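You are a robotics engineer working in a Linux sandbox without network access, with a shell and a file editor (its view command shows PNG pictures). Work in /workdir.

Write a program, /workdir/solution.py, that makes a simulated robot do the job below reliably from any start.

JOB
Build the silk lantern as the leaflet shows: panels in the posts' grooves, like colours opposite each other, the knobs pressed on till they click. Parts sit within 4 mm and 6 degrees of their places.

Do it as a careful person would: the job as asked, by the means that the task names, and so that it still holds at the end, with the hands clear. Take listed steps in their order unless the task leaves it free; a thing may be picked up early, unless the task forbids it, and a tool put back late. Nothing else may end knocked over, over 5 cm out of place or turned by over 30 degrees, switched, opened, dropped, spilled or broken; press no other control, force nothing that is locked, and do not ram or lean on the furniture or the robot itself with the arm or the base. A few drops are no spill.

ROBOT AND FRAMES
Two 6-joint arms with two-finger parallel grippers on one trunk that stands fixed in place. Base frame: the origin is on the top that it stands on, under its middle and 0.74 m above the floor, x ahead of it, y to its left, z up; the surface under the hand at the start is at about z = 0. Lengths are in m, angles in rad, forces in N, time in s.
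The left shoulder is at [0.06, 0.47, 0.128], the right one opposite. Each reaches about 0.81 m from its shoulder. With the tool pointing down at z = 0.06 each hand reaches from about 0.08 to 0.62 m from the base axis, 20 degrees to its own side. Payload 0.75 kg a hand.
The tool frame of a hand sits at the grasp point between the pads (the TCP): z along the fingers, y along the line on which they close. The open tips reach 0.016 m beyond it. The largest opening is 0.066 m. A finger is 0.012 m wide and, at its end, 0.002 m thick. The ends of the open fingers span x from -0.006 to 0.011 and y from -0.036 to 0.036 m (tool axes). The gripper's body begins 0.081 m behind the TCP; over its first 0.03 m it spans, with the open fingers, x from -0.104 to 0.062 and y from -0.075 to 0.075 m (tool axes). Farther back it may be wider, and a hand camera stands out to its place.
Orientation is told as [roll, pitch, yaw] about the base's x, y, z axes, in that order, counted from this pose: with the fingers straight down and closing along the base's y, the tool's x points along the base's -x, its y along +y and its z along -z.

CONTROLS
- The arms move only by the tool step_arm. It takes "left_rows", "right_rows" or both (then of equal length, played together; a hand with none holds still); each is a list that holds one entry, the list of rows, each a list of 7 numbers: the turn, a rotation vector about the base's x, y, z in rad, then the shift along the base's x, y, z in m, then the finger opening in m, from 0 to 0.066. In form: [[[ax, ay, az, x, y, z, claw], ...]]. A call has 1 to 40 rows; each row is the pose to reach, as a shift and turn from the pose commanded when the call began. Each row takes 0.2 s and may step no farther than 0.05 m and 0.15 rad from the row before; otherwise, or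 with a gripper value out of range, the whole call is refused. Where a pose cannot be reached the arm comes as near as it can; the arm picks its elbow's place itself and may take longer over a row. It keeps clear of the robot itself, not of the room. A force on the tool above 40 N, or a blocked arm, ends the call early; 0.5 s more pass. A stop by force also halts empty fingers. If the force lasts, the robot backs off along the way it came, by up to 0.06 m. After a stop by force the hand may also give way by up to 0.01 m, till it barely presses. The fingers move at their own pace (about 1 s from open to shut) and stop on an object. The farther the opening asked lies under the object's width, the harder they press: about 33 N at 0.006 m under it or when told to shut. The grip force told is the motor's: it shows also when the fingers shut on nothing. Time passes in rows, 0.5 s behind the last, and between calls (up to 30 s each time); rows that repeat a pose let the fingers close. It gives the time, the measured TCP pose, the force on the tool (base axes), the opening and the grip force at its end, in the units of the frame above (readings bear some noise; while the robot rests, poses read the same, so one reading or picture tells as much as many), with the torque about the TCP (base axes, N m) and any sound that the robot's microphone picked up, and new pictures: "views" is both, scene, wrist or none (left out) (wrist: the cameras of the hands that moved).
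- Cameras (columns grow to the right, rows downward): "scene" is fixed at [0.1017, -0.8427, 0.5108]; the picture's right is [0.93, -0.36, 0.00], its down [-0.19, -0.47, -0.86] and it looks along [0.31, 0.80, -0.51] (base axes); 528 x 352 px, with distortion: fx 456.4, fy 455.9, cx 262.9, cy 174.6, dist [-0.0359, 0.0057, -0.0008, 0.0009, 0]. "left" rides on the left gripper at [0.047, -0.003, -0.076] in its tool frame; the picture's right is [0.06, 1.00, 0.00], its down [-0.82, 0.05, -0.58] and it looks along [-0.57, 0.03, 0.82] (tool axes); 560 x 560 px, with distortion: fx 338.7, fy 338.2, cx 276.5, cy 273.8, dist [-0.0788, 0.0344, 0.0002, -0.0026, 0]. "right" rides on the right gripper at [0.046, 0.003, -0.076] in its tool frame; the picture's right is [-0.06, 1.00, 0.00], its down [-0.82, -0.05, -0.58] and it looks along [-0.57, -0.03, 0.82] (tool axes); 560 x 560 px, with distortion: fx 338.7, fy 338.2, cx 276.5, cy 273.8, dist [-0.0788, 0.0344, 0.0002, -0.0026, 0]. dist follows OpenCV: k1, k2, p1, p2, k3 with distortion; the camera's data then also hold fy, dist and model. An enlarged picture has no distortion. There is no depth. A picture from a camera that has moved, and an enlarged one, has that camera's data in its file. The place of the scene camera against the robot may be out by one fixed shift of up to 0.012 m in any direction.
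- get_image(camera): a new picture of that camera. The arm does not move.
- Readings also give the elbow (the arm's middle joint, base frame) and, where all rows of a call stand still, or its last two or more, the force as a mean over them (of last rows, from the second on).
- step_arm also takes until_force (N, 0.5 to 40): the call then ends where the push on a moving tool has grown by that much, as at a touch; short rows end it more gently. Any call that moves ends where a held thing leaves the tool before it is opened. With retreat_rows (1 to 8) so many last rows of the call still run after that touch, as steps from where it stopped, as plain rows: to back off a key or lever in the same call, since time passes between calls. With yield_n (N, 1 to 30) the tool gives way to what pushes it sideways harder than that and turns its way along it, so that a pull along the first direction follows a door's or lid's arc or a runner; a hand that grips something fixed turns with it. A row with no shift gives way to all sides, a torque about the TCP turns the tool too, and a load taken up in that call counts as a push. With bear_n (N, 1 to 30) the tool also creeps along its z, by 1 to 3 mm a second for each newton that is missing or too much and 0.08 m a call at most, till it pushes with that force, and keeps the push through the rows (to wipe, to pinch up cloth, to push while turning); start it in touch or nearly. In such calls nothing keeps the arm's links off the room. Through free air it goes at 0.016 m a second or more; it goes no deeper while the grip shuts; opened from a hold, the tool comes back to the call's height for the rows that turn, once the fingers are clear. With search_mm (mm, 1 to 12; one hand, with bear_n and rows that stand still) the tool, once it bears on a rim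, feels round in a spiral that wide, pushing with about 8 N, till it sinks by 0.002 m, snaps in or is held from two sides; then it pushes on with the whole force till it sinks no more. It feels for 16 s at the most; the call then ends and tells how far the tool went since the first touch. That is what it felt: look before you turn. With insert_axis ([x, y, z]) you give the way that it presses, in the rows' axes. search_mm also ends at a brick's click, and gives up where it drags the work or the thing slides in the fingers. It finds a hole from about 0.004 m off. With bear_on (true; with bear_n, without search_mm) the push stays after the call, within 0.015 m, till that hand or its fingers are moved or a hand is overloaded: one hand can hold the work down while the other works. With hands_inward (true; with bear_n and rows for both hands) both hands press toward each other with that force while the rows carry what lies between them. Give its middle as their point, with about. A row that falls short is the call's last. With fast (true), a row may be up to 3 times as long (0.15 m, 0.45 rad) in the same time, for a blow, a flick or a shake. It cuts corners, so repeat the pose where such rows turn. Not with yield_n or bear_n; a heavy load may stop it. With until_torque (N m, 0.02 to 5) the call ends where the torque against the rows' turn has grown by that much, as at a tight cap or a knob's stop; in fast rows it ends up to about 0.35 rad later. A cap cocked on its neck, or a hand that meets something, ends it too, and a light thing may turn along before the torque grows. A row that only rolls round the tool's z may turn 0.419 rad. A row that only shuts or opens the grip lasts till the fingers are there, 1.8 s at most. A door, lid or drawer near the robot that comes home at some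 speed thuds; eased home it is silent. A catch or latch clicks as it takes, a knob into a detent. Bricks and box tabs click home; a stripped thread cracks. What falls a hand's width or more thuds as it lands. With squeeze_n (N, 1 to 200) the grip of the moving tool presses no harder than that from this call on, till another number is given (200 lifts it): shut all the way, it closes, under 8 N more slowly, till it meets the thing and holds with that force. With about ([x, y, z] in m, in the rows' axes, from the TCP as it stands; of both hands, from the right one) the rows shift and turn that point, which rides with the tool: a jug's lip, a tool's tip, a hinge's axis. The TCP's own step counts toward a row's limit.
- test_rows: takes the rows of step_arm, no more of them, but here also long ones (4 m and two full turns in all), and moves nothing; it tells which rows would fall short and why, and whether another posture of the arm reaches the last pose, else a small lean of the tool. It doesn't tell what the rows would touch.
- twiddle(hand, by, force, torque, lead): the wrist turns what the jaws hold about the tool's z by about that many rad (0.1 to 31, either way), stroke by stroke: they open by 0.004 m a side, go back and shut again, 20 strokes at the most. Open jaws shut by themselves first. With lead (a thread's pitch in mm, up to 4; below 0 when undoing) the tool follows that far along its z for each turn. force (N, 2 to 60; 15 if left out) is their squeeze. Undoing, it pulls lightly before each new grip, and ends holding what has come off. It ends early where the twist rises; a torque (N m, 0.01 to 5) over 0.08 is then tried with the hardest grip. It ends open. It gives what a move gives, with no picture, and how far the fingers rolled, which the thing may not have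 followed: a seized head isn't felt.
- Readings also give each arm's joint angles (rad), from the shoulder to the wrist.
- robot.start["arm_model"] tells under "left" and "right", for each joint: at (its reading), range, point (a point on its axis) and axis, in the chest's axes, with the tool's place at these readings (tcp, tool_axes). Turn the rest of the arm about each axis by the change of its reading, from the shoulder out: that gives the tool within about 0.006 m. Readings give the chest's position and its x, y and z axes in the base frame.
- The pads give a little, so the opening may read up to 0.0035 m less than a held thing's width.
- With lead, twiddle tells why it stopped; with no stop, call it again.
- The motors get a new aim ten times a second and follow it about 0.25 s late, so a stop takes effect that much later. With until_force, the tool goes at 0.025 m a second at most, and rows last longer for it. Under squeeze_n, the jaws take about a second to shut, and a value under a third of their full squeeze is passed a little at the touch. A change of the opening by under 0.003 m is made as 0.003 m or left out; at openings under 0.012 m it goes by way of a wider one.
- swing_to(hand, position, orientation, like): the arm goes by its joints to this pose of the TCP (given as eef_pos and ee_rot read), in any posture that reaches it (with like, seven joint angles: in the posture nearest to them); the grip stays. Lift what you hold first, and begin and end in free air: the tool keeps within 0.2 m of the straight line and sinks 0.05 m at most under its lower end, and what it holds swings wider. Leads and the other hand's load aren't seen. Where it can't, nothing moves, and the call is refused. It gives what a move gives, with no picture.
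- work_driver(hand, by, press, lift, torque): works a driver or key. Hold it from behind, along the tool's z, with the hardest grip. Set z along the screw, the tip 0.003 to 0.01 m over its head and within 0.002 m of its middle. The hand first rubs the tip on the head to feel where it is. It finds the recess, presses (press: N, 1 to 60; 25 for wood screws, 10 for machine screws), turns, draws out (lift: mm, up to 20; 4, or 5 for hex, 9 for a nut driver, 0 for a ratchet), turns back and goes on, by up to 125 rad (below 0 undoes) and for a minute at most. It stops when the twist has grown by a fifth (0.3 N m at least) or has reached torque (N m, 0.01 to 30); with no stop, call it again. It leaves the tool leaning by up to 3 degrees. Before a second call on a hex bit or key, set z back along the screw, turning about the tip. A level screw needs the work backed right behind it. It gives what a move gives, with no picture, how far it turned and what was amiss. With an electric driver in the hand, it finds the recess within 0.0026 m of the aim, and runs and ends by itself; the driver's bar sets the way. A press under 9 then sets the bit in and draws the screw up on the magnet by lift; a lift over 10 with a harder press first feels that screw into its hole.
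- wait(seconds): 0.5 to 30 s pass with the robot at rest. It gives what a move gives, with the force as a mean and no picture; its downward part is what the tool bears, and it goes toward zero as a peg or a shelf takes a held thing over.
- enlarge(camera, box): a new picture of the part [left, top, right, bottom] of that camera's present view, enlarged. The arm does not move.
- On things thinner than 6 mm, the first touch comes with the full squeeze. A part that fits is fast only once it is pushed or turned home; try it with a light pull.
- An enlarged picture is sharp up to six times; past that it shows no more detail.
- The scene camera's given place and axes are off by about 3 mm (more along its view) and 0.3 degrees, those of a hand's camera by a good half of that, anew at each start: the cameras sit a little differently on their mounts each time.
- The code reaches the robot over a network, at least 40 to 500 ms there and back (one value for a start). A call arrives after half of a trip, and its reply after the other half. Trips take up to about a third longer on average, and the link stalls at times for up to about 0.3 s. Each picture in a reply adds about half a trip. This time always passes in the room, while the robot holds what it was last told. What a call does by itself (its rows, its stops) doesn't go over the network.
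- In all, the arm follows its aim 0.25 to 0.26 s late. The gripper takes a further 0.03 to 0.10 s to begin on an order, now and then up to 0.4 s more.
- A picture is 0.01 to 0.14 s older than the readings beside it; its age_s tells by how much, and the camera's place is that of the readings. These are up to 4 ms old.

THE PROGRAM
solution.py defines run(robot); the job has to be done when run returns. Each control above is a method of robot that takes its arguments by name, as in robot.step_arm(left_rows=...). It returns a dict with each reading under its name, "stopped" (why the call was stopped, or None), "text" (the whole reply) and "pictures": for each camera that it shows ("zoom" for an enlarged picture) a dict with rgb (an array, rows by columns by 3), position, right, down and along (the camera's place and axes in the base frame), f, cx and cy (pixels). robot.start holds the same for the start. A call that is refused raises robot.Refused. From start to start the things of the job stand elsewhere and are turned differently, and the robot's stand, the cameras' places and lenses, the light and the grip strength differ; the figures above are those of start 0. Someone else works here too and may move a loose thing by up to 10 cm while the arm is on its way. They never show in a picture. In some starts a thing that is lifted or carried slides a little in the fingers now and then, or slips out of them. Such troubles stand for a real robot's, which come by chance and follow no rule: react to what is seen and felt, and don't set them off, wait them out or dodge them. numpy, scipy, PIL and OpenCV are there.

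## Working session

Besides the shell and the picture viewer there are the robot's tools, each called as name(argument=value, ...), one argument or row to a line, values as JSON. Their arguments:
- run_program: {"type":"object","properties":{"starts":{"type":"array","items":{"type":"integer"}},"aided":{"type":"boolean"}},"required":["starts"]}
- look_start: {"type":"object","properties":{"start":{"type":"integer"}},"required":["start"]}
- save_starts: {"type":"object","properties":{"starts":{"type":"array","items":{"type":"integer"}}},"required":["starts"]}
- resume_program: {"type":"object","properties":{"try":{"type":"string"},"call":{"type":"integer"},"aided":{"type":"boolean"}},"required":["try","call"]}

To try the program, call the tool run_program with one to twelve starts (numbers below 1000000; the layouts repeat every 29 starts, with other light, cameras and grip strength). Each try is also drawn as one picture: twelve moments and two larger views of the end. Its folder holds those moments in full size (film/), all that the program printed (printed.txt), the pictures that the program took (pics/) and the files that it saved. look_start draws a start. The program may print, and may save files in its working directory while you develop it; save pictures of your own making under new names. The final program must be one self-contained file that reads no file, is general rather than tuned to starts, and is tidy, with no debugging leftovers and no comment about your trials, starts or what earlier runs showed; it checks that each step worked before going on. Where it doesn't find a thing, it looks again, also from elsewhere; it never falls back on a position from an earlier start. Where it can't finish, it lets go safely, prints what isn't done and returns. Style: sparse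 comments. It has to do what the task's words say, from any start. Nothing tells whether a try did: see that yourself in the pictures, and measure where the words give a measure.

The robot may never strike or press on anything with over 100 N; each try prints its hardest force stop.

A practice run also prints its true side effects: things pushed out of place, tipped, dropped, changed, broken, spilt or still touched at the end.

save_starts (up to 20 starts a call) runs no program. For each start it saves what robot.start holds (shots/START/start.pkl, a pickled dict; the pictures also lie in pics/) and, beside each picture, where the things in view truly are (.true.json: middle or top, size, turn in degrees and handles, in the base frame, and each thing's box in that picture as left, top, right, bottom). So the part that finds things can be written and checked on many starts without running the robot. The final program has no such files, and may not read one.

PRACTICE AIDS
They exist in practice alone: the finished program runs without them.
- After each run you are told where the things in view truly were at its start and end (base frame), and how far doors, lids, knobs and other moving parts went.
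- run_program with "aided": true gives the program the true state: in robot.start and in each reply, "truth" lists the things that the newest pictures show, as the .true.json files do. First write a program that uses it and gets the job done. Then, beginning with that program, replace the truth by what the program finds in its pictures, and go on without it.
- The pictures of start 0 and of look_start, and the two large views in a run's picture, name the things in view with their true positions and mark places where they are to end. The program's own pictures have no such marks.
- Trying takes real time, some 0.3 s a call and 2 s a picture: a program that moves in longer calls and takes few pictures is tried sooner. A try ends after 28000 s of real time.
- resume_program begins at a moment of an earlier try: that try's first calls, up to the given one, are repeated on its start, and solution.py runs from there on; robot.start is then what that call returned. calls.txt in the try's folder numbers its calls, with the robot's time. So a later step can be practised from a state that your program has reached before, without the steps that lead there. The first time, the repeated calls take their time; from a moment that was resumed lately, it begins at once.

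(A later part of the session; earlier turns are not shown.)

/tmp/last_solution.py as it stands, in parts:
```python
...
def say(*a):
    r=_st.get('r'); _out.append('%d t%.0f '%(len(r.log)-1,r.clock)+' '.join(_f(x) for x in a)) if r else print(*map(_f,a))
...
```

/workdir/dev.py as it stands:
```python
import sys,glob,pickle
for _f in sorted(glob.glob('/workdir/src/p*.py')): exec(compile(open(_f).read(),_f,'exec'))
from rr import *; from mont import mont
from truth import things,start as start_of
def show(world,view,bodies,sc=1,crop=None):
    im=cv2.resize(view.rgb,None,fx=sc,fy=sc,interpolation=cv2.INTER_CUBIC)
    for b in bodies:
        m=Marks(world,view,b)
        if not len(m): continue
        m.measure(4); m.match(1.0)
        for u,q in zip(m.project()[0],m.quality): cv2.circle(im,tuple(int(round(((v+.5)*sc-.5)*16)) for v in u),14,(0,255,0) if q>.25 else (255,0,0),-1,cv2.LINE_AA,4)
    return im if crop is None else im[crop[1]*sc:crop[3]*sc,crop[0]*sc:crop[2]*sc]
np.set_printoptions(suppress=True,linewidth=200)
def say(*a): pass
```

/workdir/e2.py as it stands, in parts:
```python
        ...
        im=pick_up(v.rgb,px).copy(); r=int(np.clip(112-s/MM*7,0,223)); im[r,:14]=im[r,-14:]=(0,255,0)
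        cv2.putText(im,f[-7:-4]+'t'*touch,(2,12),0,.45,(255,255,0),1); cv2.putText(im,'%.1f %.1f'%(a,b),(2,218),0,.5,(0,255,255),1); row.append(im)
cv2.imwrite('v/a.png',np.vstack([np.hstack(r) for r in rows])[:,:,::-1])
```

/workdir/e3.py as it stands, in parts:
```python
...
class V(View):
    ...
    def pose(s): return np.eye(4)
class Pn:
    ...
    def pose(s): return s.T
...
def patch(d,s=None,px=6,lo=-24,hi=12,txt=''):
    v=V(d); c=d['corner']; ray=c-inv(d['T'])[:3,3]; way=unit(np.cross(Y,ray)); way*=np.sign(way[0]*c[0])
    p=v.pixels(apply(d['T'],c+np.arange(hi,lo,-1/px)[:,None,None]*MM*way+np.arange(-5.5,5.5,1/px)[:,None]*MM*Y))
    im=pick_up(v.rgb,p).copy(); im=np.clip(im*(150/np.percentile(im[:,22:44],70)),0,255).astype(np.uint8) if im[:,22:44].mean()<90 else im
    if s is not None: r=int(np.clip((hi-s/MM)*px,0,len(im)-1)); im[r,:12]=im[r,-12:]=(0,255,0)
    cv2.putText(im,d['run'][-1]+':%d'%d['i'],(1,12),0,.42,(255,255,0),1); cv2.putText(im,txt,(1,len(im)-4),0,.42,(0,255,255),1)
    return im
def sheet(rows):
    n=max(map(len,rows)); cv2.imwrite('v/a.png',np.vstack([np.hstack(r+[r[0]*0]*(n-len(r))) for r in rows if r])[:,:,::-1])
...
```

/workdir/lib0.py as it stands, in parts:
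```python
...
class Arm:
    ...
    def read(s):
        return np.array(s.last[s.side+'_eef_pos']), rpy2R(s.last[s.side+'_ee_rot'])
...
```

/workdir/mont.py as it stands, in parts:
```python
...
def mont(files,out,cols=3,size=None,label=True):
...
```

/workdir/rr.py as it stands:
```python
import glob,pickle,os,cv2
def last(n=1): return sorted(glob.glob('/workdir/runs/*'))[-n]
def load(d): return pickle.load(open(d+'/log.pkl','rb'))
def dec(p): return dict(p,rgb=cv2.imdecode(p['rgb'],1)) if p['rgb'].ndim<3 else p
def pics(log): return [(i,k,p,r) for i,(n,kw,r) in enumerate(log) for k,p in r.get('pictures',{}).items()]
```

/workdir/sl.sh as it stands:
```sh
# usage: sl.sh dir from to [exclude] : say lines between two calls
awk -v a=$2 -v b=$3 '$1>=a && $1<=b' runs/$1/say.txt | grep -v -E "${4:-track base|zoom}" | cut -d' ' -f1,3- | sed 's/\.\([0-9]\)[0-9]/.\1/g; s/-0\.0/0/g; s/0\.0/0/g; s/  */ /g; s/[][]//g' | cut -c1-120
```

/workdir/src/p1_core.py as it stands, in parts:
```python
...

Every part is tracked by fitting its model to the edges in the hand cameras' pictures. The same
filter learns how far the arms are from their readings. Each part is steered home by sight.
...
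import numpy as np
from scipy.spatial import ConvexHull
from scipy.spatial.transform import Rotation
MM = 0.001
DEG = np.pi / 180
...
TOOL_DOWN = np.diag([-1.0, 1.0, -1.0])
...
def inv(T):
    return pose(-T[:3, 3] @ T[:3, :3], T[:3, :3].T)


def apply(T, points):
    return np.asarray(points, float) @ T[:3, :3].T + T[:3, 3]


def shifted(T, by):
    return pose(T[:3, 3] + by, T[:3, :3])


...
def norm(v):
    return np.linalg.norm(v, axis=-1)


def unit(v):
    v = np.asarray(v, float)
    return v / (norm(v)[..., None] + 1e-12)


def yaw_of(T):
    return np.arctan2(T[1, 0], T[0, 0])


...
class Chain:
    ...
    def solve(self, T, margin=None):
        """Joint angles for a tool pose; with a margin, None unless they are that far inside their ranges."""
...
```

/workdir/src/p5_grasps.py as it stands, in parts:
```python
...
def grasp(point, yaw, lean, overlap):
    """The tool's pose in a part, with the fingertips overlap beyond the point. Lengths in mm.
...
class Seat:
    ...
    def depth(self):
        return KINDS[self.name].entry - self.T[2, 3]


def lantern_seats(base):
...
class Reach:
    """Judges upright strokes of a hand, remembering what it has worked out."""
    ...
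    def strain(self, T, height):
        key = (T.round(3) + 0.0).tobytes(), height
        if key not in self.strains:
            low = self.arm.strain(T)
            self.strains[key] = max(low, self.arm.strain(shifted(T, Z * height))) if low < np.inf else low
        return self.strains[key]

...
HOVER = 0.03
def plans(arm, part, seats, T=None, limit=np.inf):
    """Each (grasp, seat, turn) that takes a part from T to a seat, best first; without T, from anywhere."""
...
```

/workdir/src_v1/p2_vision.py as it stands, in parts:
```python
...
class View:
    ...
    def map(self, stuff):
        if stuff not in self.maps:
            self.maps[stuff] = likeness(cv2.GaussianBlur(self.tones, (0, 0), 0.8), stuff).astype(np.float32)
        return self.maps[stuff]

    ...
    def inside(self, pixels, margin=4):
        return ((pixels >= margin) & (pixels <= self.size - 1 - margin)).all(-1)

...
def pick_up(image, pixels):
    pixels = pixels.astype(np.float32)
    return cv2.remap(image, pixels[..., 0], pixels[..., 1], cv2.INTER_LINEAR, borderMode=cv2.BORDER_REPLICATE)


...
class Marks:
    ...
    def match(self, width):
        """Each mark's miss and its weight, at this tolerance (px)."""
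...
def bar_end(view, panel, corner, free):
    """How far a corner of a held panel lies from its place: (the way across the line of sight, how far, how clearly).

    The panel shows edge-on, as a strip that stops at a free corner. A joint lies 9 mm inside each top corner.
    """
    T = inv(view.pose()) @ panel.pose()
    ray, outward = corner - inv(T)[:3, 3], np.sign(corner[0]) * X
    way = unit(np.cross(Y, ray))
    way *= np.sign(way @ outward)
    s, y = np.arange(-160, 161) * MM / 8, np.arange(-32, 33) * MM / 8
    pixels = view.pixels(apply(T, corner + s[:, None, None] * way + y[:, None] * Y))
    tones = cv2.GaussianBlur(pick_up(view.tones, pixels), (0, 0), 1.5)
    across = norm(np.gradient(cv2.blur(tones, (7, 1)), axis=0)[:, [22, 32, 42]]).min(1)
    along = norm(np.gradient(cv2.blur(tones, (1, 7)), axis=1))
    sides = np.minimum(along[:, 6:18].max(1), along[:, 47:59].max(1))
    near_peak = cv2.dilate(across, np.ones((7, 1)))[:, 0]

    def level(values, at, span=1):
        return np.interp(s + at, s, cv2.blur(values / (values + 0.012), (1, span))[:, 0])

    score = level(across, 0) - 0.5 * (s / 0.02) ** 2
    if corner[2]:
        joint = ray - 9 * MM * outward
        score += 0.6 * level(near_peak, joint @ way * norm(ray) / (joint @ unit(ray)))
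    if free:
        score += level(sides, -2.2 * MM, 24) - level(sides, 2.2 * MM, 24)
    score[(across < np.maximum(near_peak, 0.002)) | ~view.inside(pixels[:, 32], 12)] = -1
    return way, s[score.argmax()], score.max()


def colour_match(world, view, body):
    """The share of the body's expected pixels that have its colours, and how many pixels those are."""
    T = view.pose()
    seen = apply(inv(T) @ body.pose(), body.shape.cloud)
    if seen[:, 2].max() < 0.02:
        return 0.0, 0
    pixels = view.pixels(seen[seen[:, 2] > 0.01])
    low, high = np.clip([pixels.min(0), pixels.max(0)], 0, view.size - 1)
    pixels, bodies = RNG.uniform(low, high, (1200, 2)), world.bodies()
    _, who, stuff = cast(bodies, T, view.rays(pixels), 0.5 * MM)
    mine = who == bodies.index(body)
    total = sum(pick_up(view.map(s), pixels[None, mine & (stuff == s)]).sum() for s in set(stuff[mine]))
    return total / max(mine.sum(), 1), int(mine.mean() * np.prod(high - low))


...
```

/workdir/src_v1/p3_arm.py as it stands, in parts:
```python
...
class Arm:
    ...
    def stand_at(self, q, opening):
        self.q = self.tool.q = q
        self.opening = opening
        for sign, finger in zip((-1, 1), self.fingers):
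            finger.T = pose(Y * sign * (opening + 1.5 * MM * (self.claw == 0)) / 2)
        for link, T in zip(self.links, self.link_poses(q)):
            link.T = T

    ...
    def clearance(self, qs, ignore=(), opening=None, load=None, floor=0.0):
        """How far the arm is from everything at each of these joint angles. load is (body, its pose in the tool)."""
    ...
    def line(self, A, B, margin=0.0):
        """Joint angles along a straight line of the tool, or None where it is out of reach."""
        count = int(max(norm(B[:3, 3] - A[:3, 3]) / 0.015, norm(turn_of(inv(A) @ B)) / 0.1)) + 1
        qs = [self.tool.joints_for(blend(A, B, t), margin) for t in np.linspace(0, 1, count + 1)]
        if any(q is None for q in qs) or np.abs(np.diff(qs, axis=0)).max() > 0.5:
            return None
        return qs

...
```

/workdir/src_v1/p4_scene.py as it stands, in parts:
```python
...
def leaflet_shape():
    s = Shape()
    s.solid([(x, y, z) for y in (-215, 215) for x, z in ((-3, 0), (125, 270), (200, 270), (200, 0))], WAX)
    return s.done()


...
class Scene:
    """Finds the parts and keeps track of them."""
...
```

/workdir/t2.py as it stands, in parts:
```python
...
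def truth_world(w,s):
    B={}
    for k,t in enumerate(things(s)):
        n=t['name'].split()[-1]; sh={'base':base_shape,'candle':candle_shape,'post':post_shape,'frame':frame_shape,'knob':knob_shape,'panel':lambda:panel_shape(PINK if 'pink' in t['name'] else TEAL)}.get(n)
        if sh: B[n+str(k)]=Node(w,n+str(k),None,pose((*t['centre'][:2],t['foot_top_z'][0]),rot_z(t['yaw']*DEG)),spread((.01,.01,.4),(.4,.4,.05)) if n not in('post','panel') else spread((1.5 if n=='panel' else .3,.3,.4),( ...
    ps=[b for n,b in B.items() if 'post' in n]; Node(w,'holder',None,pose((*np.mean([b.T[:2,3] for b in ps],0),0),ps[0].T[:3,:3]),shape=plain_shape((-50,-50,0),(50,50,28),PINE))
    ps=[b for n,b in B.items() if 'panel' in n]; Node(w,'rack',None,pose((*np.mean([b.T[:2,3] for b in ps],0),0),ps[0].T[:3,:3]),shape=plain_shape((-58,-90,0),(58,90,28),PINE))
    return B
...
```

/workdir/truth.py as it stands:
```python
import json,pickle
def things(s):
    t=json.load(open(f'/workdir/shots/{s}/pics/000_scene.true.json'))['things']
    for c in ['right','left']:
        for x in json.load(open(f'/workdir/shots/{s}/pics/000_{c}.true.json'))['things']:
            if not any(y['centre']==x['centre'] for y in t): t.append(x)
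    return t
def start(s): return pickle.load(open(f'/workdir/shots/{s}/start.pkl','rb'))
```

View /workdir/v/a.png

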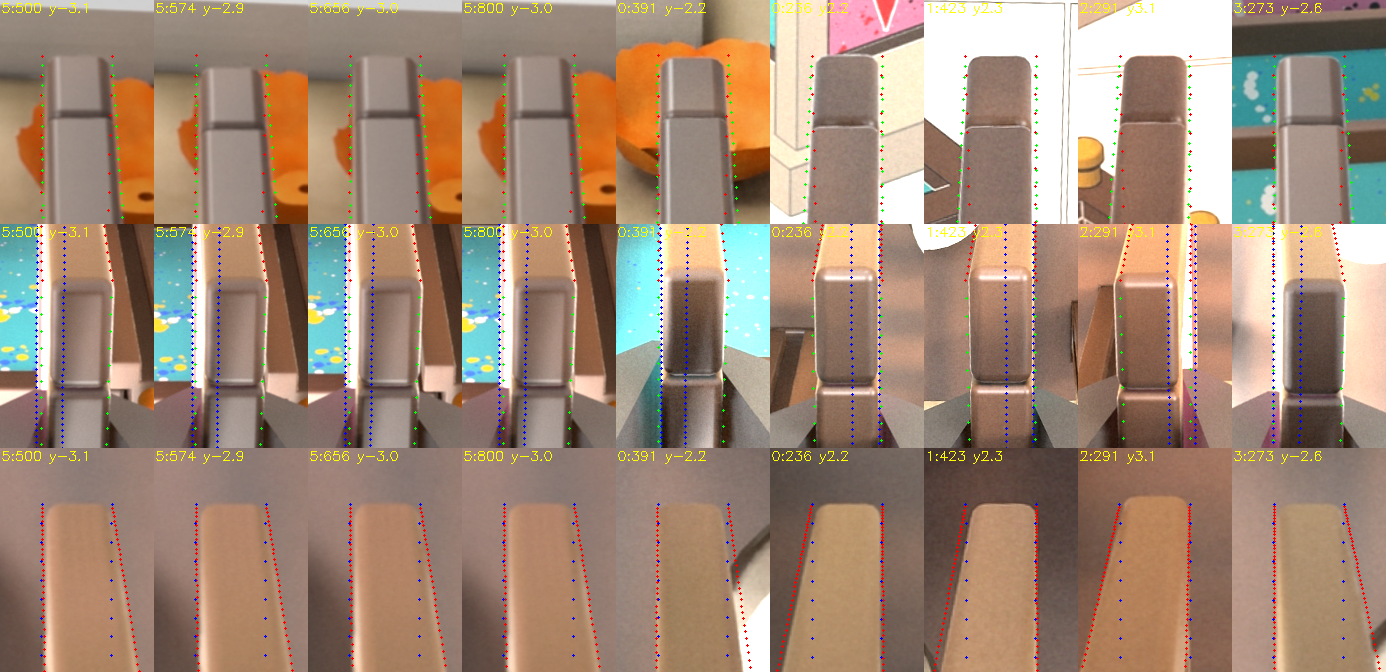

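```bash
cd /workdir && cat > e5.py <<'E'
import sys; a=sys.argv[1:]; sys.argv=sys.argv[:1]
exec(open('e3.py').read())
def bar_end(view, panel, corner, free):
    """How far a corner of a held panel lies from its place: (the way across the line of sight, how far, how clearly).

    The panel shows edge-on, as an even strip that stops at a free corner. A joint lies 9 mm inside each top corner.
    """
    T = inv(view.pose()) @ panel.pose()
    ray, outward = corner - inv(T)[:3, 3], np.sign(corner[0]) * X
    way = unit(np.cross(Y, ray))
    way *= np.sign(way @ outward)
    s, y = np.arange(-160, 161) * MM / 8, np.arange(-32, 33) * MM / 8
    pixels = view.pixels(apply(T, corner + s[:, None, None] * way + y[:, None] * Y))
    tones = cv2.GaussianBlur(pick_up(view.tones, pixels), (0, 0), 1.5)
    across = norm(np.gradient(cv2.blur(tones, (7, 1)), axis=0)[:, [24, 32, 40]]).min(1)
    along = norm(np.gradient(cv2.blur(tones, (1, 7)), axis=1))
    sides = np.minimum(along[:, 6:18].max(1), along[:, 47:59].max(1))
    middle = cv2.blur(tones[:, 24:41].mean(1), (1, 5))
    step = np.pad(norm(middle[14:] - middle[:-14]), 7)

    def level(values, at, span=1):
        return np.interp(s + at, s, cv2.blur(values / (values + 0.012), (1, span))[:, 0])

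    def most(values, span):
        return cv2.dilate(values, np.ones((span, 1)))[:, 0]

    if not free:
        across = cv2.GaussianBlur(across, (1, 0), 0, sigmaY=3)[:, 0]
    score = level(across, 0) - 0.5 * (s / 0.02) ** 2
    if corner[2]:
        joint = ray - 9 * MM * outward
        score += 0.6 * level(most(across, 7), joint @ way * norm(ray) / (joint @ unit(ray)))
    if free:
        score += 0.7 * (level(sides, -2.2 * MM, 24) - level(sides, 2.2 * MM, 24))
        score -= np.interp(s - 8 * MM, s, np.clip(most(step, 101) * 2 - 0.3, 0, 1))
    score[(across < np.maximum(most(across, 7), 0.002)) | ~view.inside(pixels[:, 32], 12)] = -1
    return way, s[score.argmax()], score.max(), score[np.abs(s-s[score.argmax()])>1.2*MM].max()
for d in D: d['new']=bar_end(V(d),Pn(d['T']),d['corner'],d['free'])[1:]
rows=[]
for k in 'FNB':
    L=[d for d in D if d['kind']==k]; ch=[d for d in L if abs(d['new'][0]-d['old'][0])>0.9*MM]
    m=np.array([d['new'][1]-d['new'][2] for d in L]); print(k,len(L),'changed',len(ch),'score',np.percentile([d['new'][1] for d in L],[2,10,50]).round(2),'margin',np.percentile(m,[2,10,50]).round(2))
    if k=='F': rows.append([patch(d,d['new'][0],lo=-14,txt='%.1f %.1f'%d['new'][1:]) for d in ch[::max(1,len(ch)//21)][:21]])
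    rows.append([patch(L[i],L[i]['new'][0],lo=-14,txt='%.1f %.1f'%L[i]['new'][1:]) for i in np.argsort(m)[:21]])
sheet(rows)
E
rm -f v/a.png; python3 e5.py
```

```text
F 291 changed 55 score [0.96 1.03 1.52] margin [0.02 0.14 0.56]
N 291 changed 3 score [1.17 1.24 1.32] margin [0.12 0.36 0.44]
B 88 changed 3 score [0.73 1.09 1.19] margin [0.4  0.59 0.77]
```

View /workdir/v/a.png

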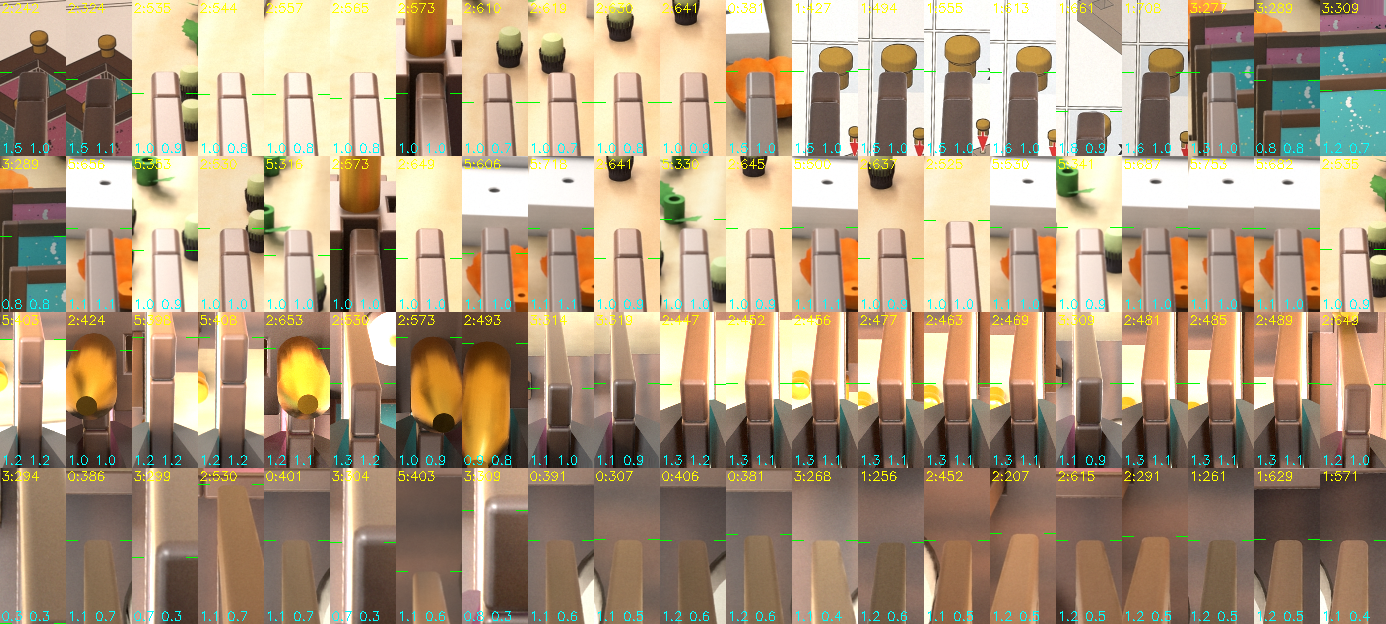

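```bash
cd /workdir && ./sl.sh 025_start5 385 425 'track|zoom' | head -30; rm -f v/a.png; OMP_NUM_THREADS=1 python3 - <<'E'
exec(open('dev.py').read())
out=[]
L=load('runs/025_start5'); print([(i,L[i][0][:3]) for i in range(392,415)])
for i in (395,396,397,398,410,411,412,413):
    try: im=dec(list(L[i][2]['pictures'].values())[0])['rgb'].copy()
    except Exception: im=np.zeros((560,560,3),np.uint8)
    cv2.putText(im,str(i),(5,20),0,.7,(255,255,0),2); out.append(im)
mont(out,'v/a.png',4,300)
E
```

```text
391 grip panel 3.5 0.4 0.5 0.6 -0.9
398 gauge -10.2 0.5 1.6 1.2
398 sight 0 6.4 0 0.1 0 4.6
403 gauge 0.6 0 -5.2 2.0 1.2 1.2
403 sight 0.1 4.4 0.5 -1.3 0.3 8.1
408 gauge 0.2 7.3 0 1.4 1.3 1.4
408 sight 0.2 0.6 0.2 5.8 0.3 7.6
413 gauge 0.1 0.5 0.1 1.8 1.3 1.5
413 sight 0.1 0.4 0.3 6.2 0.4 7.4
418 gauge 0 0.1 0 2.2 1.3 1.5
418 sight 0.1 0.4 0.3 6.3 0.4 7.5
422 gauge 0.2 0.1 1.7 1.3
422 sight 0.1 0.4 0.3 6.3 0.4 7.5
[(392, 'ste'), (393, 'ste'), (394, 'ste'), (395, 'ste'), (396, 'get'), (397, 'enl'), (398, 'enl'), (399, 'ste'), (400, 'get'), (401, 'enl'), (402, 'enl'), (403, 'enl'), (404, 'ste'), (405, 'get'), (406, 'enl'), (407, 'enl'), (408, 'enl'), (409, 'ste'), (410, 'get'), (411, 'enl'), (412, 'enl'), (413, 'enl'), (414, 'ste')]
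```

```bash
cd /workdir && python3 - <<'E'
s=open('e5.py').read()
s=s.replace("middle = cv2.blur(tones[:, 24:41].mean(1), (1, 5))\n    step = np.pad(norm(middle[14:] - middle[:-14]), 7)","middle = median_filter(tones[:, 24:41].mean(1), (25, 1))\n    step = np.pad(norm(middle[14:] - middle[:-14]), 7)")
s=s.replace("def bar_end","from scipy.ndimage import median_filter\ndef bar_end")
s=s.replace("    if corner[2]:\n","    score += 0.4 * step / (step + 0.2)\n    if corner[2]:\n")
s=s.replace("np.clip(most(step, 101) * 2 - 0.3, 0, 1)","np.clip(most(step, 101) * 2 - 0.4, 0, 1)")
open('e5.py','w').write(s)
E
rm -f v/a.png; python3 e5.py
```

```text
F 291 changed 34 score [1.67 1.77 2.06] margin [0.12 0.32 0.97]
N 291 changed 3 score [1.42 1.49 1.58] margin [0.18 0.4  0.53]
B 88 changed 3 score [0.97 1.31 1.46] margin [0.24 0.43 0.83]
```

View /workdir/v/a.png

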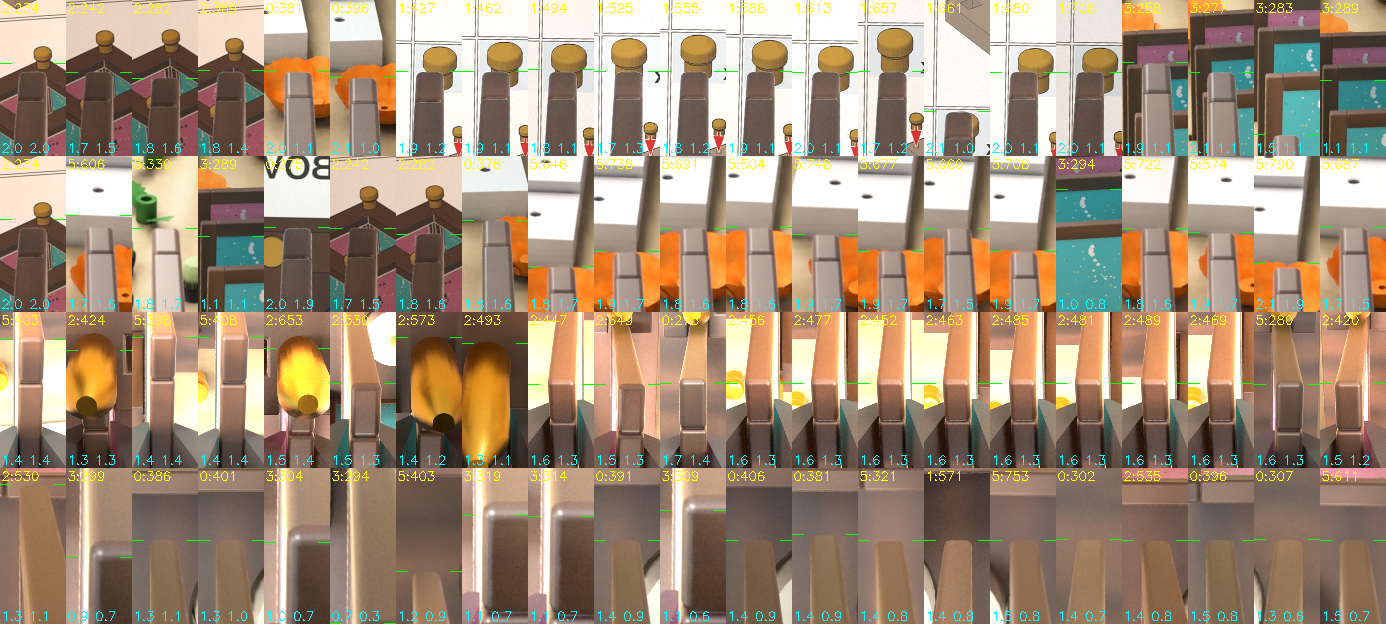

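```bash
cd /workdir && python3 - <<'E'
s=open('e5.py').read()
s=s.replace("""        score += 0.6 * level(most(across, 7), joint @ way * norm(ray) / (joint @ unit(ray)))
""","""        joint = joint @ way * norm(ray) / (joint @ unit(ray))
        score += 0.8 * level(most(across, 7), joint) - 0.6 * level(most(across, max(1, int(-8 * joint / MM) - 20)), joint / 2)
""")
open('e5.py','w').write(s)
E
rm -f v/a.png; python3 e5.py; ./sl.sh 025_start5 490 620 'track|zoom|sight' | head -60
```

```text
F 291 changed 32 score [1.46 1.65 2.03] margin [0.18 0.47 1.04]
N 291 changed 3 score [1.2  1.3  1.35] margin [0.11 0.36 0.65]
B 88 changed 3 score [0.97 1.31 1.46] margin [0.24 0.43 0.83]
490 gauge 0.5 -0.1 1.8 1.3
495 gauge 0.5 -0.1 0 1.8 1.3 1.3
500 gauge 0 -0.1 0 1.8 1.3 1.3
504 gauge 0 0 1.9 1.3
509 gauge 0.1 0 1.8 1.3
515 gauge 4.5 0 1.8 1.3
520 gauge -4.2 -0.1 1.9 1.3
525 gauge 0 0.1 -0.2 1.8 1.3 1.3
530 gauge 0 -0.1 0 1.8 1.3 1.3
534 gauge 0.1 0 1.9 1.3
542 gauge 0.1 0 1.7 1.3
548 gauge 0.1 0 1.7 1.3
556 settled panel 1 0.5 0.9 -0.4 -0.7 0.9 -0.4 -0.3
560 gauge 7.3 0 1.7 1.3
560 stage 4.2 6.5 -0.6 -9.4 -0.8 0.6 -9.7 -0.9 -7.0
564 gauge -6.0 0 2.1 1.3
569 gauge 0 0 2.1 2.2 1.3 1.3
574 gauge -0.7 0 0 1.9 1.3 1.3
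579 gauge -0.1 0 0 1.8 1.3 1.4
583 gauge 0.1 -0.1 1.9 1.3
590 gauge 0.2 -0.1 1.8 1.3
596 gauge 4.0 -0.1 1.8 1.3
601 gauge -3.7 -0.1 1.9 1.3
606 gauge 0.2 0 -1.8 1.8 1.3 1.2
611 gauge 0 0 0 1.8 1.3 1.3
615 gauge -0.1 -0.1 1.9 1.3
620 gauge 0.1 -0.1 1.7 1.3
```

```bash
cd /workdir && python3 - <<'E'
s=open('e5.py').read(); new=s[s.index('def bar_end'):s.index('for d in D: d[')].replace(", score[np.abs(s-s[score.argmax()])>1.2*MM].max()","")
p=open('src/p2_vision.py').read(); a=p.index('def bar_end'); b=p.index('def colour_match')
open('src/p2_vision.py','w').write(p[:a]+new+'\n\n'+p[b:])
p=open('src/p1_core.py').read(); open('src/p1_core.py','w').write(p.replace("from scipy.spatial import ConvexHull","from scipy.ndimage import median_filter\nfrom scipy.spatial import ConvexHull"))
E
cat a4.py t2.py dev.py ed.py mk.sh; cat truth.py | head -40
```

```text
exec(open('t2.py').read())
for s in map(int,sys.argv[1:]):
    class R: start=start_of(s)
    S=Scene(R); w=S.world; B=truth_world(w,s); del w.keep_out['unseen']; w.keep_out['back']=leaflet_shape(),pose((.57,-.19,0)); t0=time.time()
    for a in (S.left,S.right): a.stand_at(a.chain.solve(pose(a.chain.shoulder+(.24,0,.17),TOOL_DOWN)),.06)
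    for n,b in B.items(): b.name=n.rstrip('0123456789')
    base=[b for b in B.values() if b.name=='base'][0]; seats=lantern_seats(base); out=[]
    def lean(G): return round(np.degrees(np.arcsin(G[2,0]))) 
    for seat in seats[:5]:
        p=[b for b in B.values() if b.name==seat.name and b not in [x.part for x in seats]][0]; seat.part=p; p.T=seat.pose()
    for p in sorted([b for b in B.values() if b.name=='panel'],key=lambda p:norm(p.T[:3,3]-S.right.chain.shoulder)):
        free=[x for x in seats if x.name=='panel' and not x.part]
        r=next(plans(S.right,p,free,p.pose(),1.5),None)
        if r: out.append('D%d'%lean(r[0]))
        else:
            m=meeting(S.left,S.right,p,plans(S.right,p,free))
            if m is None: out.append('XX'); r=(None,free[0],pose())
            else:
                r=m[2]; H=S.left.tool.pose_at(m[1])@inv(m[0]); out.append('H%d/%d(%.2f %.2f %.2f %d)'%(lean(r[0]),lean(m[0]),*H[:3,3],yaw_of(H)/DEG))
        r[1].part=p; p.T=r[1].pose()@r[2]
    print(s,*out,'%.0fs'%(time.time()-t0))
exec(open('dev.py').read())
import time
def truth_world(w,s):
    B={}
    for k,t in enumerate(things(s)):
        n=t['name'].split()[-1]; sh={'base':base_shape,'candle':candle_shape,'post':post_shape,'frame':frame_shape,'knob':knob_shape,'panel':lambda:panel_shape(PINK if 'pink' in t['name'] else TEAL)}.get(n)
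        if sh: B[n+str(k)]=Node(w,n+str(k),None,pose((*t['centre'][:2],t['foot_top_z'][0]),rot_z(t['yaw']*DEG)),spread((.01,.01,.4),(.4,.4,.05)) if n not in('post','panel') else spread((1.5 if n=='panel' else .3,.3,.4),(2 if n=='panel' else .4,2 if n=='panel' else .4,.1)),sh())
    ps=[b for n,b in B.items() if 'post' in n]; Node(w,'holder',None,pose((*np.mean([b.T[:2,3] for b in ps],0),0),ps[0].T[:3,:3]),shape=plain_shape((-50,-50,0),(50,50,28),PINE))
    ps=[b for n,b in B.items() if 'panel' in n]; Node(w,'rack',None,pose((*np.mean([b.T[:2,3] for b in ps],0),0),ps[0].T[:3,:3]),shape=plain_shape((-58,-90,0),(58,90,28),PINE))
    return B
def replay(L,arms):
    for n,kw,r in L[1:]:
        if 'right_eef_pos' in r:
            for a in arms.values(): a.note(r)
        if n=='get_image': yield arms[kw['camera']],View(r['pictures'][kw['camera']],arms[kw['camera']].camera).balance(arms['right'].world)
import sys,glob,pickle
for _f in sorted(glob.glob('/workdir/src/p*.py')): exec(compile(open(_f).read(),_f,'exec'))
from rr import *; from mont import mont
from truth import things,start as start_of
def show(world,view,bodies,sc=1,crop=None):
    im=cv2.resize(view.rgb,None,fx=sc,fy=sc,interpolation=cv2.INTER_CUBIC)
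    for b in bodies:
        m=Marks(world,view,b)
        if not len(m): continue
        m.measure(4); m.match(1.0)
        for u,q in zip(m.project()[0],m.quality): cv2.circle(im,tuple(int(round(((v+.5)*sc-.5)*16)) for v in u),14,(0,255,0) if q>.25 else (255,0,0),-1,cv2.LINE_AA,4)
    return im if crop is None else im[crop[1]*sc:crop[3]*sc,crop[0]*sc:crop[2]*sc]
np.set_printoptions(suppress=True,linewidth=200)
def say(*a): pass
def sub(path, old, new, count=1):
    p='/workdir/src/'+path if not path.startswith('/') else path
    import glob
    p=glob.glob(p+'*')[0]
    s=open(p).read()
    assert s.count(old)>=1, ('missing',path,old[:60])
    assert count!=1 or s.count(old)==1, ('many',path,old[:60])
    open(p,'w').write(s.replace(old,new))
cd /workdir && cat src/p*.py devlog.py > solution.py && python -c "import solution"
import json,pickle
def things(s):
    t=json.load(open(f'/workdir/shots/{s}/pics/000_scene.true.json'))['things']
    for c in ['right','left']:
        for x in json.load(open(f'/workdir/shots/{s}/pics/000_{c}.true.json'))['things']:
            if not any(y['centre']==x['centre'] for y in t): t.append(x)
    return t
def start(s): return pickle.load(open(f'/workdir/shots/{s}/start.pkl','rb'))
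```

```bash
cd /workdir && cat > a5.py <<'E'
exec(open('t2.py').read())
for s in map(int,sys.argv[1:]):
    class R: start=start_of(s)
    S=Scene(R); w=S.world; B=truth_world(w,s); del w.keep_out['unseen']; w.keep_out['back']=leaflet_shape(),pose((.57,-.19,0))
    for a in (S.left,S.right): a.stand_at(a.chain.solve(pose(a.chain.shoulder+(.24,0,.17),TOOL_DOWN)),.06)
    for n,b in B.items(): b.name=n.rstrip('0123456789')
    base=[b for b in B.values() if b.name=='base'][0]; seats=lantern_seats(base); out=[]
    def lean(G): return round(np.degrees(np.arcsin(G[2,0]))) 
    rack=[n for n in w.nodes if n.name=='rack'][0]
    for seat in seats[:5]:
        p=[b for b in B.values() if b.name==seat.name and b not in [x.part for x in seats]][0]; seat.part=p; p.T=seat.pose()
    P=[b for b in B.values() if b.name=='panel']; p=P[0]
    for seat in seats[5:9]:
        r=next(plans(S.right,p,[seat]),None)
        out.append('%d/%.1f'%(lean(r[0]),Reach(S.right).strain(seat.pose()@r[2]@r[0],seat.depth()+HOVER)) if r else 'X')
    for seat,p in zip(seats[5:9],P): seat.part=p; p.T=seat.pose()
    f=[b for b in B.values() if b.name=='frame'][0]; r=next(plans(S.right,f,[seats[9]],f.pose()),None); out.append('F%d'%lean(r[0]) if r else 'FX'); seats[9].part=f; f.T=seats[9].pose()
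    for k in [b for b in B.values() if b.name=='knob']:
        r=next(plans(S.right,k,seats[10:],k.pose()),None); out.append('k%d'%lean(r[0]) if r else 'kX(%.2f %.2f)'%tuple(k.T[:2,3]))
    print(s,'b %.2f %.2f %d r %.2f %.2f'%(*base.T[:2,3],yaw_of(base.T)/DEG%90,*rack.T[:2,3]),*out)
E
export OMP_NUM_THREADS=1; (python3 a5.py $(seq 0 14) > /tmp/a &  python3 a5.py $(seq 15 28) > /tmp/b; wait); cat /tmp/a /tmp/b
```

```text
0 b 0.37 -0.21 87 r 0.41 0.01 0/0.1 0/0.1 0/0.0 0/0.0 F0 k0 k8 kX(0.50 -0.21) k0
1 b 0.30 -0.21 88 r 0.48 0.03 0/0.0 0/0.0 0/0.0 0/0.0 F0 k15 k0 k0 k0
2 b 0.31 -0.21 7 r 0.44 -0.01 0/0.0 0/0.0 0/0.0 0/0.0 F0 k-8 k0 k0 k8
3 b 0.47 -0.21 89 r 0.46 0.10 0/0.1 0/0.1 X -8/0.5 F0 k8 k0 k0 k-8
4 b 0.26 -0.16 5 r 0.49 0.07 0/0.0 0/0.0 0/0.0 0/0.0 F0 k0 k23 k0 k0
5 b 0.38 -0.15 5 r 0.43 0.10 0/0.0 0/0.0 -8/0.2 -8/0.1 F0 kX(0.49 -0.09) k0 k0 k0
6 b 0.27 -0.14 2 r 0.46 0.00 0/0.0 0/0.1 0/0.0 0/0.0 F0 k23 k0 k0 k0
7 b 0.25 -0.29 82 r 0.48 0.00 0/0.0 0/0.0 0/0.0 0/0.0 F0 k8 k0 k0 k0
8 b 0.23 -0.30 69 r 0.42 -0.05 0/0.0 0/0.0 0/0.0 0/0.0 F0 k0 k0 k0 k0
9 b 0.33 -0.23 79 r 0.41 0.07 0/0.0 0/0.0 0/0.0 0/0.0 F0 k42 k0 k0 k0
10 b 0.29 -0.21 2 r 0.38 0.06 0/0.0 0/0.0 0/0.0 0/0.0 F0 k8 k0 k0 k0
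11 b 0.24 -0.25 10 r 0.47 -0.04 0/0.0 0/0.0 0/0.0 0/0.0 F0 k0 k0 k0 k0
12 b 0.21 -0.14 17 r 0.48 0.06 0/0.0 0/0.0 0/0.0 0/0.0 F0 k0 k0 k23 k0
13 b 0.32 -0.21 31 r 0.48 0.05 0/0.0 0/0.1 0/0.0 0/0.0 F0 k0 k0 k0
14 b 0.32 -0.22 10 r 0.47 0.05 0/0.0 0/0.0 0/0.0 0/0.0 F0 k8 k0 k15 k0
15 b 0.25 -0.17 6 r 0.47 0.02 0/0.0 0/0.0 0/0.0 0/0.0 F0 k0 k0 k15 k0
16 b 0.18 -0.21 12 r 0.42 0.07 0/0.0 0/0.0 0/0.0 0/0.0 F0 k0 k0 k0 k0
17 b 0.40 -0.16 81 r 0.46 0.05 0/0.0 -8/0.2 -8/0.6 0/0.0 F0 k0 k0 k0 k23
18 b 0.14 -0.18 11 r 0.46 0.08 0/0.0 0/0.0 0/0.0 0/0.0 F0 k0 k0 k0 k0
19 b 0.30 -0.21 19 r 0.48 0.01 0/0.0 0/0.0 0/0.0 0/0.0 F0 k0 k0 k0
20 b 0.25 -0.17 4 r 0.42 0.06 0/0.0 0/0.0 0/0.0 0/0.0 F0 k0 k8 k0 k0
21 b 0.21 -0.23 0 r 0.46 0.08 0/0.0 0/0.0 0/0.0 0/0.0 F0 k23 k0 k0 k8
22 b 0.18 -0.19 1 r 0.46 0.05 0/0.0 0/0.0 0/0.0 0/0.0 F0 k0 k0 k0 k8
23 b 0.39 -0.19 33 r 0.47 0.09 0/0.1 0/0.0 X 0/0.0 F0 k0 k0 k0 k0
24 b 0.37 -0.20 5 r 0.42 0.07 0/0.1 0/0.1 0/0.0 0/0.0 F0 k0 k15 k0 k23
25 b 0.18 -0.21 2 r 0.49 0.07 0/0.0 0/0.0 0/0.0 0/0.0 F0 k0 k0 k0 k-8
26 b 0.30 -0.18 8 r 0.40 0.03 0/0.0 0/0.0 0/0.0 0/0.0 F0 k8 k0 k0
27 b 0.26 -0.18 64 r 0.43 0.09 0/0.0 0/0.1 0/0.0 0/0.0 F0 k15 k23 k32 k0
28 b 0.41 -0.23 9 r 0.45 0.08 0/0.1 0/0.0 0/0.0 0/0.4 F0 k0 k15 k8 k0
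```

```bash
cd /workdir && cat > a6.py <<'E'
exec(open('t2.py').read())
for s in map(int,sys.argv[1:]):
    class R: start=start_of(s)
    S=Scene(R); w=S.world; B=truth_world(w,s); del w.keep_out['unseen']; w.keep_out['back']=leaflet_shape(),pose((.57,-.19,0))
    for a in (S.left,S.right): a.stand_at(a.chain.solve(pose(a.chain.shoulder+(.24,0,.17),TOOL_DOWN)),.06)
    for n,b in B.items(): b.name=n.rstrip('0123456789')
    base=[b for b in B.values() if b.name=='base'][0]; seats=lantern_seats(base); out=[]
    for seat in seats[:5]:
        p=[b for b in B.values() if b.name==seat.name and b not in [x.part for x in seats]][0]; seat.part=p; p.T=seat.pose()
    p=[b for b in B.values() if b.name=='panel'][0]; arm=S.right; seat=seats[7]; print(s,seat.pose()[:3,3],yaw_of(seat.pose())/DEG, arm.chain.low.round(2),arm.chain.high.round(2))
    for yaw in (0,np.pi):
      for lean in (-23,-15,-8,0,8,15,23):
        T=seat.pose()@grasp((-33 if lean>10 else -27,0,109.5),yaw,lean,11)
        H=shifted(T,Z*(seat.depth()+HOVER)); q=arm.chain.solve(H); qs=arm.line(T,H)
        print(round(yaw),lean,'%.1f %.1f'%(arm.strain(T),arm.strain(H)),q.round(2),qs and arm.clearance(qs,[p],.015,floor=-.003).min().round(4))
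E
python3 a6.py 3 23
```

```text
3 [ 0.51899178 -0.20894243  0.03      ] 88.99999999999999 [-3.05 -1.82  0.46 -3.05  0.22 -3.05] [3.05 1.22 3.11 3.05 2.2  3.05]
0 -23 0.1 0.5 [ 0.33  0.56  0.59  0.39  1.83 -1.09] 0.0055
0 -15 0.0 inf [ 0.38  0.75  0.2   0.28  2.07 -1.02] None
0 -8 0.0 inf [ 0.43  0.75  0.2   0.15  2.13 -1.04] None
0 0 0.1 inf [ 0.48  0.76  0.2   0.    2.18 -1.08] None
0 8 0.1 inf [ 0.52  0.78  0.2  -0.15  2.23 -1.12] None
0 15 0.1 inf [ 0.55  0.79  0.2  -0.29  2.27 -1.17] None
0 23 0.3 inf [ 0.59  0.82  0.2  -0.45  2.31 -1.23] None
3 -23 inf inf [ 0.67  0.84  0.2  -0.42  2.32  2.  ] None
3 -15 inf inf [ 0.63  0.82  0.2  -0.27  2.27  2.06] None
3 -8 0.7 inf [ 0.6   0.8   0.2  -0.14  2.22  2.11] None
3 0 0.2 inf [0.56 0.79 0.2  0.   2.16 2.14] None
3 8 0.1 inf [0.51 0.78 0.2  0.14 2.09 2.17] None
3 15 0.1 inf [0.48 0.77 0.2  0.26 2.03 2.2 ] None
3 23 0.1 inf [0.43 0.78 0.2  0.39 1.96 2.21] None
23 [ 0.43928821 -0.15758949  0.03      ] 123.00000000000003 [-3.05 -1.82  0.46 -3.05  0.22 -3.05] [3.05 1.22 3.11 3.05 2.2  3.05]
0 -23 0.1 inf [ 0.48  0.63  0.46  0.45  2.05 -1.46] 0.0055
0 -15 0.1 inf [ 0.53  0.67  0.34  0.31  2.12 -1.45] None
0 -8 0.1 inf [ 0.58  0.74  0.2   0.17  2.2  -1.46] None
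0 0 0.1 inf [ 0.64  0.74  0.2   0.    2.21 -1.51] None
0 8 0.1 inf [ 0.7   0.74  0.2  -0.17  2.21 -1.55] None
0 15 0.1 inf [ 0.73  0.75  0.2  -0.32  2.21 -1.6 ] None
0 23 0.1 inf [ 0.79  0.77  0.2  -0.49  2.2  -1.65] None
3 -23 0.1 inf [ 0.89  0.78  0.2  -0.49  2.23  1.6 ] None
3 -15 0.1 inf [ 0.84  0.76  0.2  -0.32  2.23  1.65] None
3 -8 0.1 inf [ 0.79  0.75  0.2  -0.17  2.22  1.69] None
3 0 0.1 inf [0.74 0.74 0.2  0.   2.2  1.73] None
3 8 0.1 inf [0.68 0.74 0.2  0.17 2.18 1.77] None
3 15 0.1 inf [0.64 0.67 0.35 0.3  2.08 1.79] None
3 23 0.1 0.8 [0.59 0.6  0.53 0.44 1.97 1.77] 0.0018
```

```bash
cd /workdir && ./sl.sh 025_start6 168 182 'zoom' | head -14; python3 - <<'E'
exec(open('rr.py').read())
L=load('runs/025_start6')
for i in range(173,len(L)):
    n,kw,r=L[i]; print(i,n,len(kw.get('right_rows',[[]])[0]),r.get('clock'),r.get('right_eef_pos'),r.get('right_opening'),r.get('right_grip_force'),r.get('stopped'),r.get('heard'))
print(L[175][2]['text'][:400]); print([k for k in L[175][2]])
L=load('runs/025_start5'); print([(i,r.get('heard')) for i,(n,kw,r) in enumerate(L) if r.get('heard')])
E
grep -l "left the tool" runs/*/say.txt; ls runs/025_start6
```

```text
169 track post 0.9 140 0.7 7298
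173 grip post 19.2 0.2 -0.5 0.3 1.1
175 !! step_arm stopped in row 1 (right hand): the held thing left the tool; the commanded pose is now the measured one 
175 cpu 100.9
173 step_arm 2 358.1 [0.441, -0.4216, 0.1337] 0.0192 31.8 None None
174 step_arm 6 360.2 [0.4406, -0.4209, 0.1702] 0.0196 0.9 None None
175 step_arm 16 361.2 [0.4414, -0.4195, 0.172] 0.0 24.7 stopped in row 1 (right hand): the held thing left the tool; the commanded pose is now the measured one None
clock: 361.2
left_eef_pos: [0.2961, 0.4706, 0.2996]
left_ee_rot: [0.004, -0.002, 0.005]
left_ft_force: [0.1, 0.1, 0.4]
left_moment: [0.05, -0.02, -0.01]
left_opening: 0.0661
left_grip_force: 0.1
left_joint angles: [0.0, -0.379, 0.0, 1.712, -0.003, 1.806, 0.003]
left_elbow: [0.0037, 0.4702, 0.4289]
right_eef_pos: [0.4414, -0.4195, 0.172]
right_ee_rot: [0.022, -0.035, 0.99]
right_ft_force: [-1.4, -1
['stopped', 'text', 'clock', 'left_eef_pos', 'left_ee_rot', 'left_ft_force', 'left_moment', 'left_opening', 'left_grip_force', 'left_joint angles', 'left_elbow', 'right_eef_pos', 'right_ee_rot', 'right_ft_force', 'right_moment', 'right_opening', 'right_grip_force', 'right_joint angles', 'right_elbow', "right joints allow a turn about the tool's z of", 'chest position', 'chest axes', 'stopped in row 1 (right hand)', 'pictures']
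[(900, 'snap'), (936, 'snap'), (971, 'snap')]
runs/011_start13/say.txt
runs/025_start6/say.txt
calls.txt
film
film.png
log.pkl
pics
printed.txt
say.txt
solution.py
```

```bash
cd /workdir && python3 - <<'E'
exec(open('rr.py').read())
import glob
for d in sorted(glob.glob('runs/0[12]*')):
    try: L=load(d)
    except Exception: continue
    for side in ('right','left'):
        for i,(n,kw,r) in enumerate(L):
            if n=='step_arm' and side+'_rows' in kw and kw[side+'_rows'][0][-1][-1]==0 and 'refused' not in r and r[side+'_grip_force']<12: print(d[5:],side,i,r['clock'],r[side+'_eef_pos'],r[side+'_opening'],r[side+'_grip_force'],str(r['stopped'])[:40])
L=load('runs/011_start13')
for i,(n,kw,r) in enumerate(L):
    if r.get('stopped'):
        for j in range(i-2,i+1): n,kw,r=L[j]; print(j,n,len(kw.get('right_rows',[[]])[0]),r.get('clock'),r.get('right_eef_pos'),r.get('right_opening'),r.get('right_grip_force'),str(r.get('stopped'))[:60],r.get('heard'))
E
```

```text
025_start6 right 174 360.2 [0.4406, -0.4209, 0.1702] 0.0196 0.9 None
372 step_arm 9 761.3 [0.2429, -0.0009, 0.0179] 0.0524 0.0 None None
373 step_arm 2 762.7 [0.2422, -0.0009, 0.0172] 0.0273 30.7 None None
374 step_arm 6 764.5 [0.2413, -0.0007, 0.0521] 0.0 24.4 stopped in row 6 (right hand): the held thing left the tool; None
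```

```bash
cd /workdir && for k in candle post panel frame knob; do echo $k $(grep -h "seated $k" runs/02[45]*/say.txt | awk '{print $5}' | sort -n); done; python3 - <<'E'
import glob,re,numpy as np
S={}
for f in glob.glob('/workdir/runs/02[45]*/say.txt'):
    last=None
    for l in open(f):
        m=re.match(r'(\d+) t\d+\s+track (\w+) \[(.*?)\] \[(.*?)\] \[(.*?)\] \[(.*?)\]',l)
        if m:
            a,b,c,d=(np.array(x.split(),float) for x in m.groups()[2:]); sc=a@b/(b.sum()+.1)+c@d/(d.sum()+1)
            if b.sum()>5 and d.sum()>60: k=(f,m[1]); S.setdefault(m[2],{}); S[m[2]][k]=max(sc,S[m[2]].get(k,0))
for n,v in S.items(): print(n,len(v),np.percentile(list(v.values()),[0,2,10,50]).round(2),[(k[0][-16:-8],k[1]) for k,x in v.items() if x<1.15][:6])
E
```

```text
candle 1.88 1.89 1.90 1.93 1.94 1.96
post 1.64 1.70 1.72 1.77 1.78 1.80 1.80 1.81 1.82 1.82 1.82 1.84 1.84 1.84 1.87 1.87 1.87 1.87 1.88 1.88 1.90 1.90 1.91
panel 1.65 1.69 1.71 1.84 1.84 1.91 1.97 1.98 1.98 1.99 1.99 2.00
frame 1.84 1.90
knob 1.77 1.80 1.81 1.81 1.82 1.83 1.83
posts 12 [1.49 1.52 1.61 1.68] []
candle 60 [1.25 1.61 1.71 1.86] []
base 646 [1.13 1.19 1.29 1.79] [('5_start5', '736'), ('5_start5', '918'), ('5_start5', '940')]
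post 260 [1.55 1.63 1.74 1.87] []
panel 64 [1.42 1.56 1.63 1.81] []
frame 20 [1.52 1.57 1.67 1.8 ] []
knob 56 [1.66 1.7  1.74 1.86] []
```

```bash
cd /workdir && python3 - <<'E'
import glob,re,numpy as np
S={}
for f in glob.glob('/workdir/runs/02[45]*/say.txt'):
    for l in open(f):
        m=re.match(r'(\d+) t\d+\s+track base \[(.*?)\] \[(.*?)\] \[(.*?)\] \[(.*?)\]',l)
        if m:
            a,b,c,d=(np.array(x.split(),float) for x in m.groups()[1:]); k=(f[-16:-8],m[1]); v=(a@b/(b.sum()+.1),c[0],b.sum(),d[0],a[0],b[0])
            S.setdefault(k,[]).append(v)
A=np.array([max(v,key=lambda x:x[0]+x[1]) for v in S.values()]); print(np.percentile(A,[0,1,5,25,50],axis=0).round(2)); print(np.bincount([len(v) for v in S.values()]))
print([(k,np.round(max(v,key=lambda x:x[0]+x[1]),2).tolist()) for k,v in S.items() if max(x[0] for x in v)<0.62][:8])
E
```

```text
[[6.60000e-01 3.30000e-01 7.20000e+01 5.34500e+03 0.00000e+00 0.00000e+00]
 [6.80000e-01 3.70000e-01 9.99000e+01 8.70135e+03 3.00000e-01 1.94500e+01]
 [7.20000e-01 4.80000e-01 2.21000e+02 1.32250e+04 3.90000e-01 3.62500e+01]
 [8.30000e-01 7.90000e-01 2.82000e+02 1.94255e+04 7.60000e-01 6.72500e+01]
 [9.00000e-01 9.30000e-01 3.33000e+02 2.45495e+04 9.30000e-01 1.13000e+02]]
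[  0 522   1 123]
[]
```

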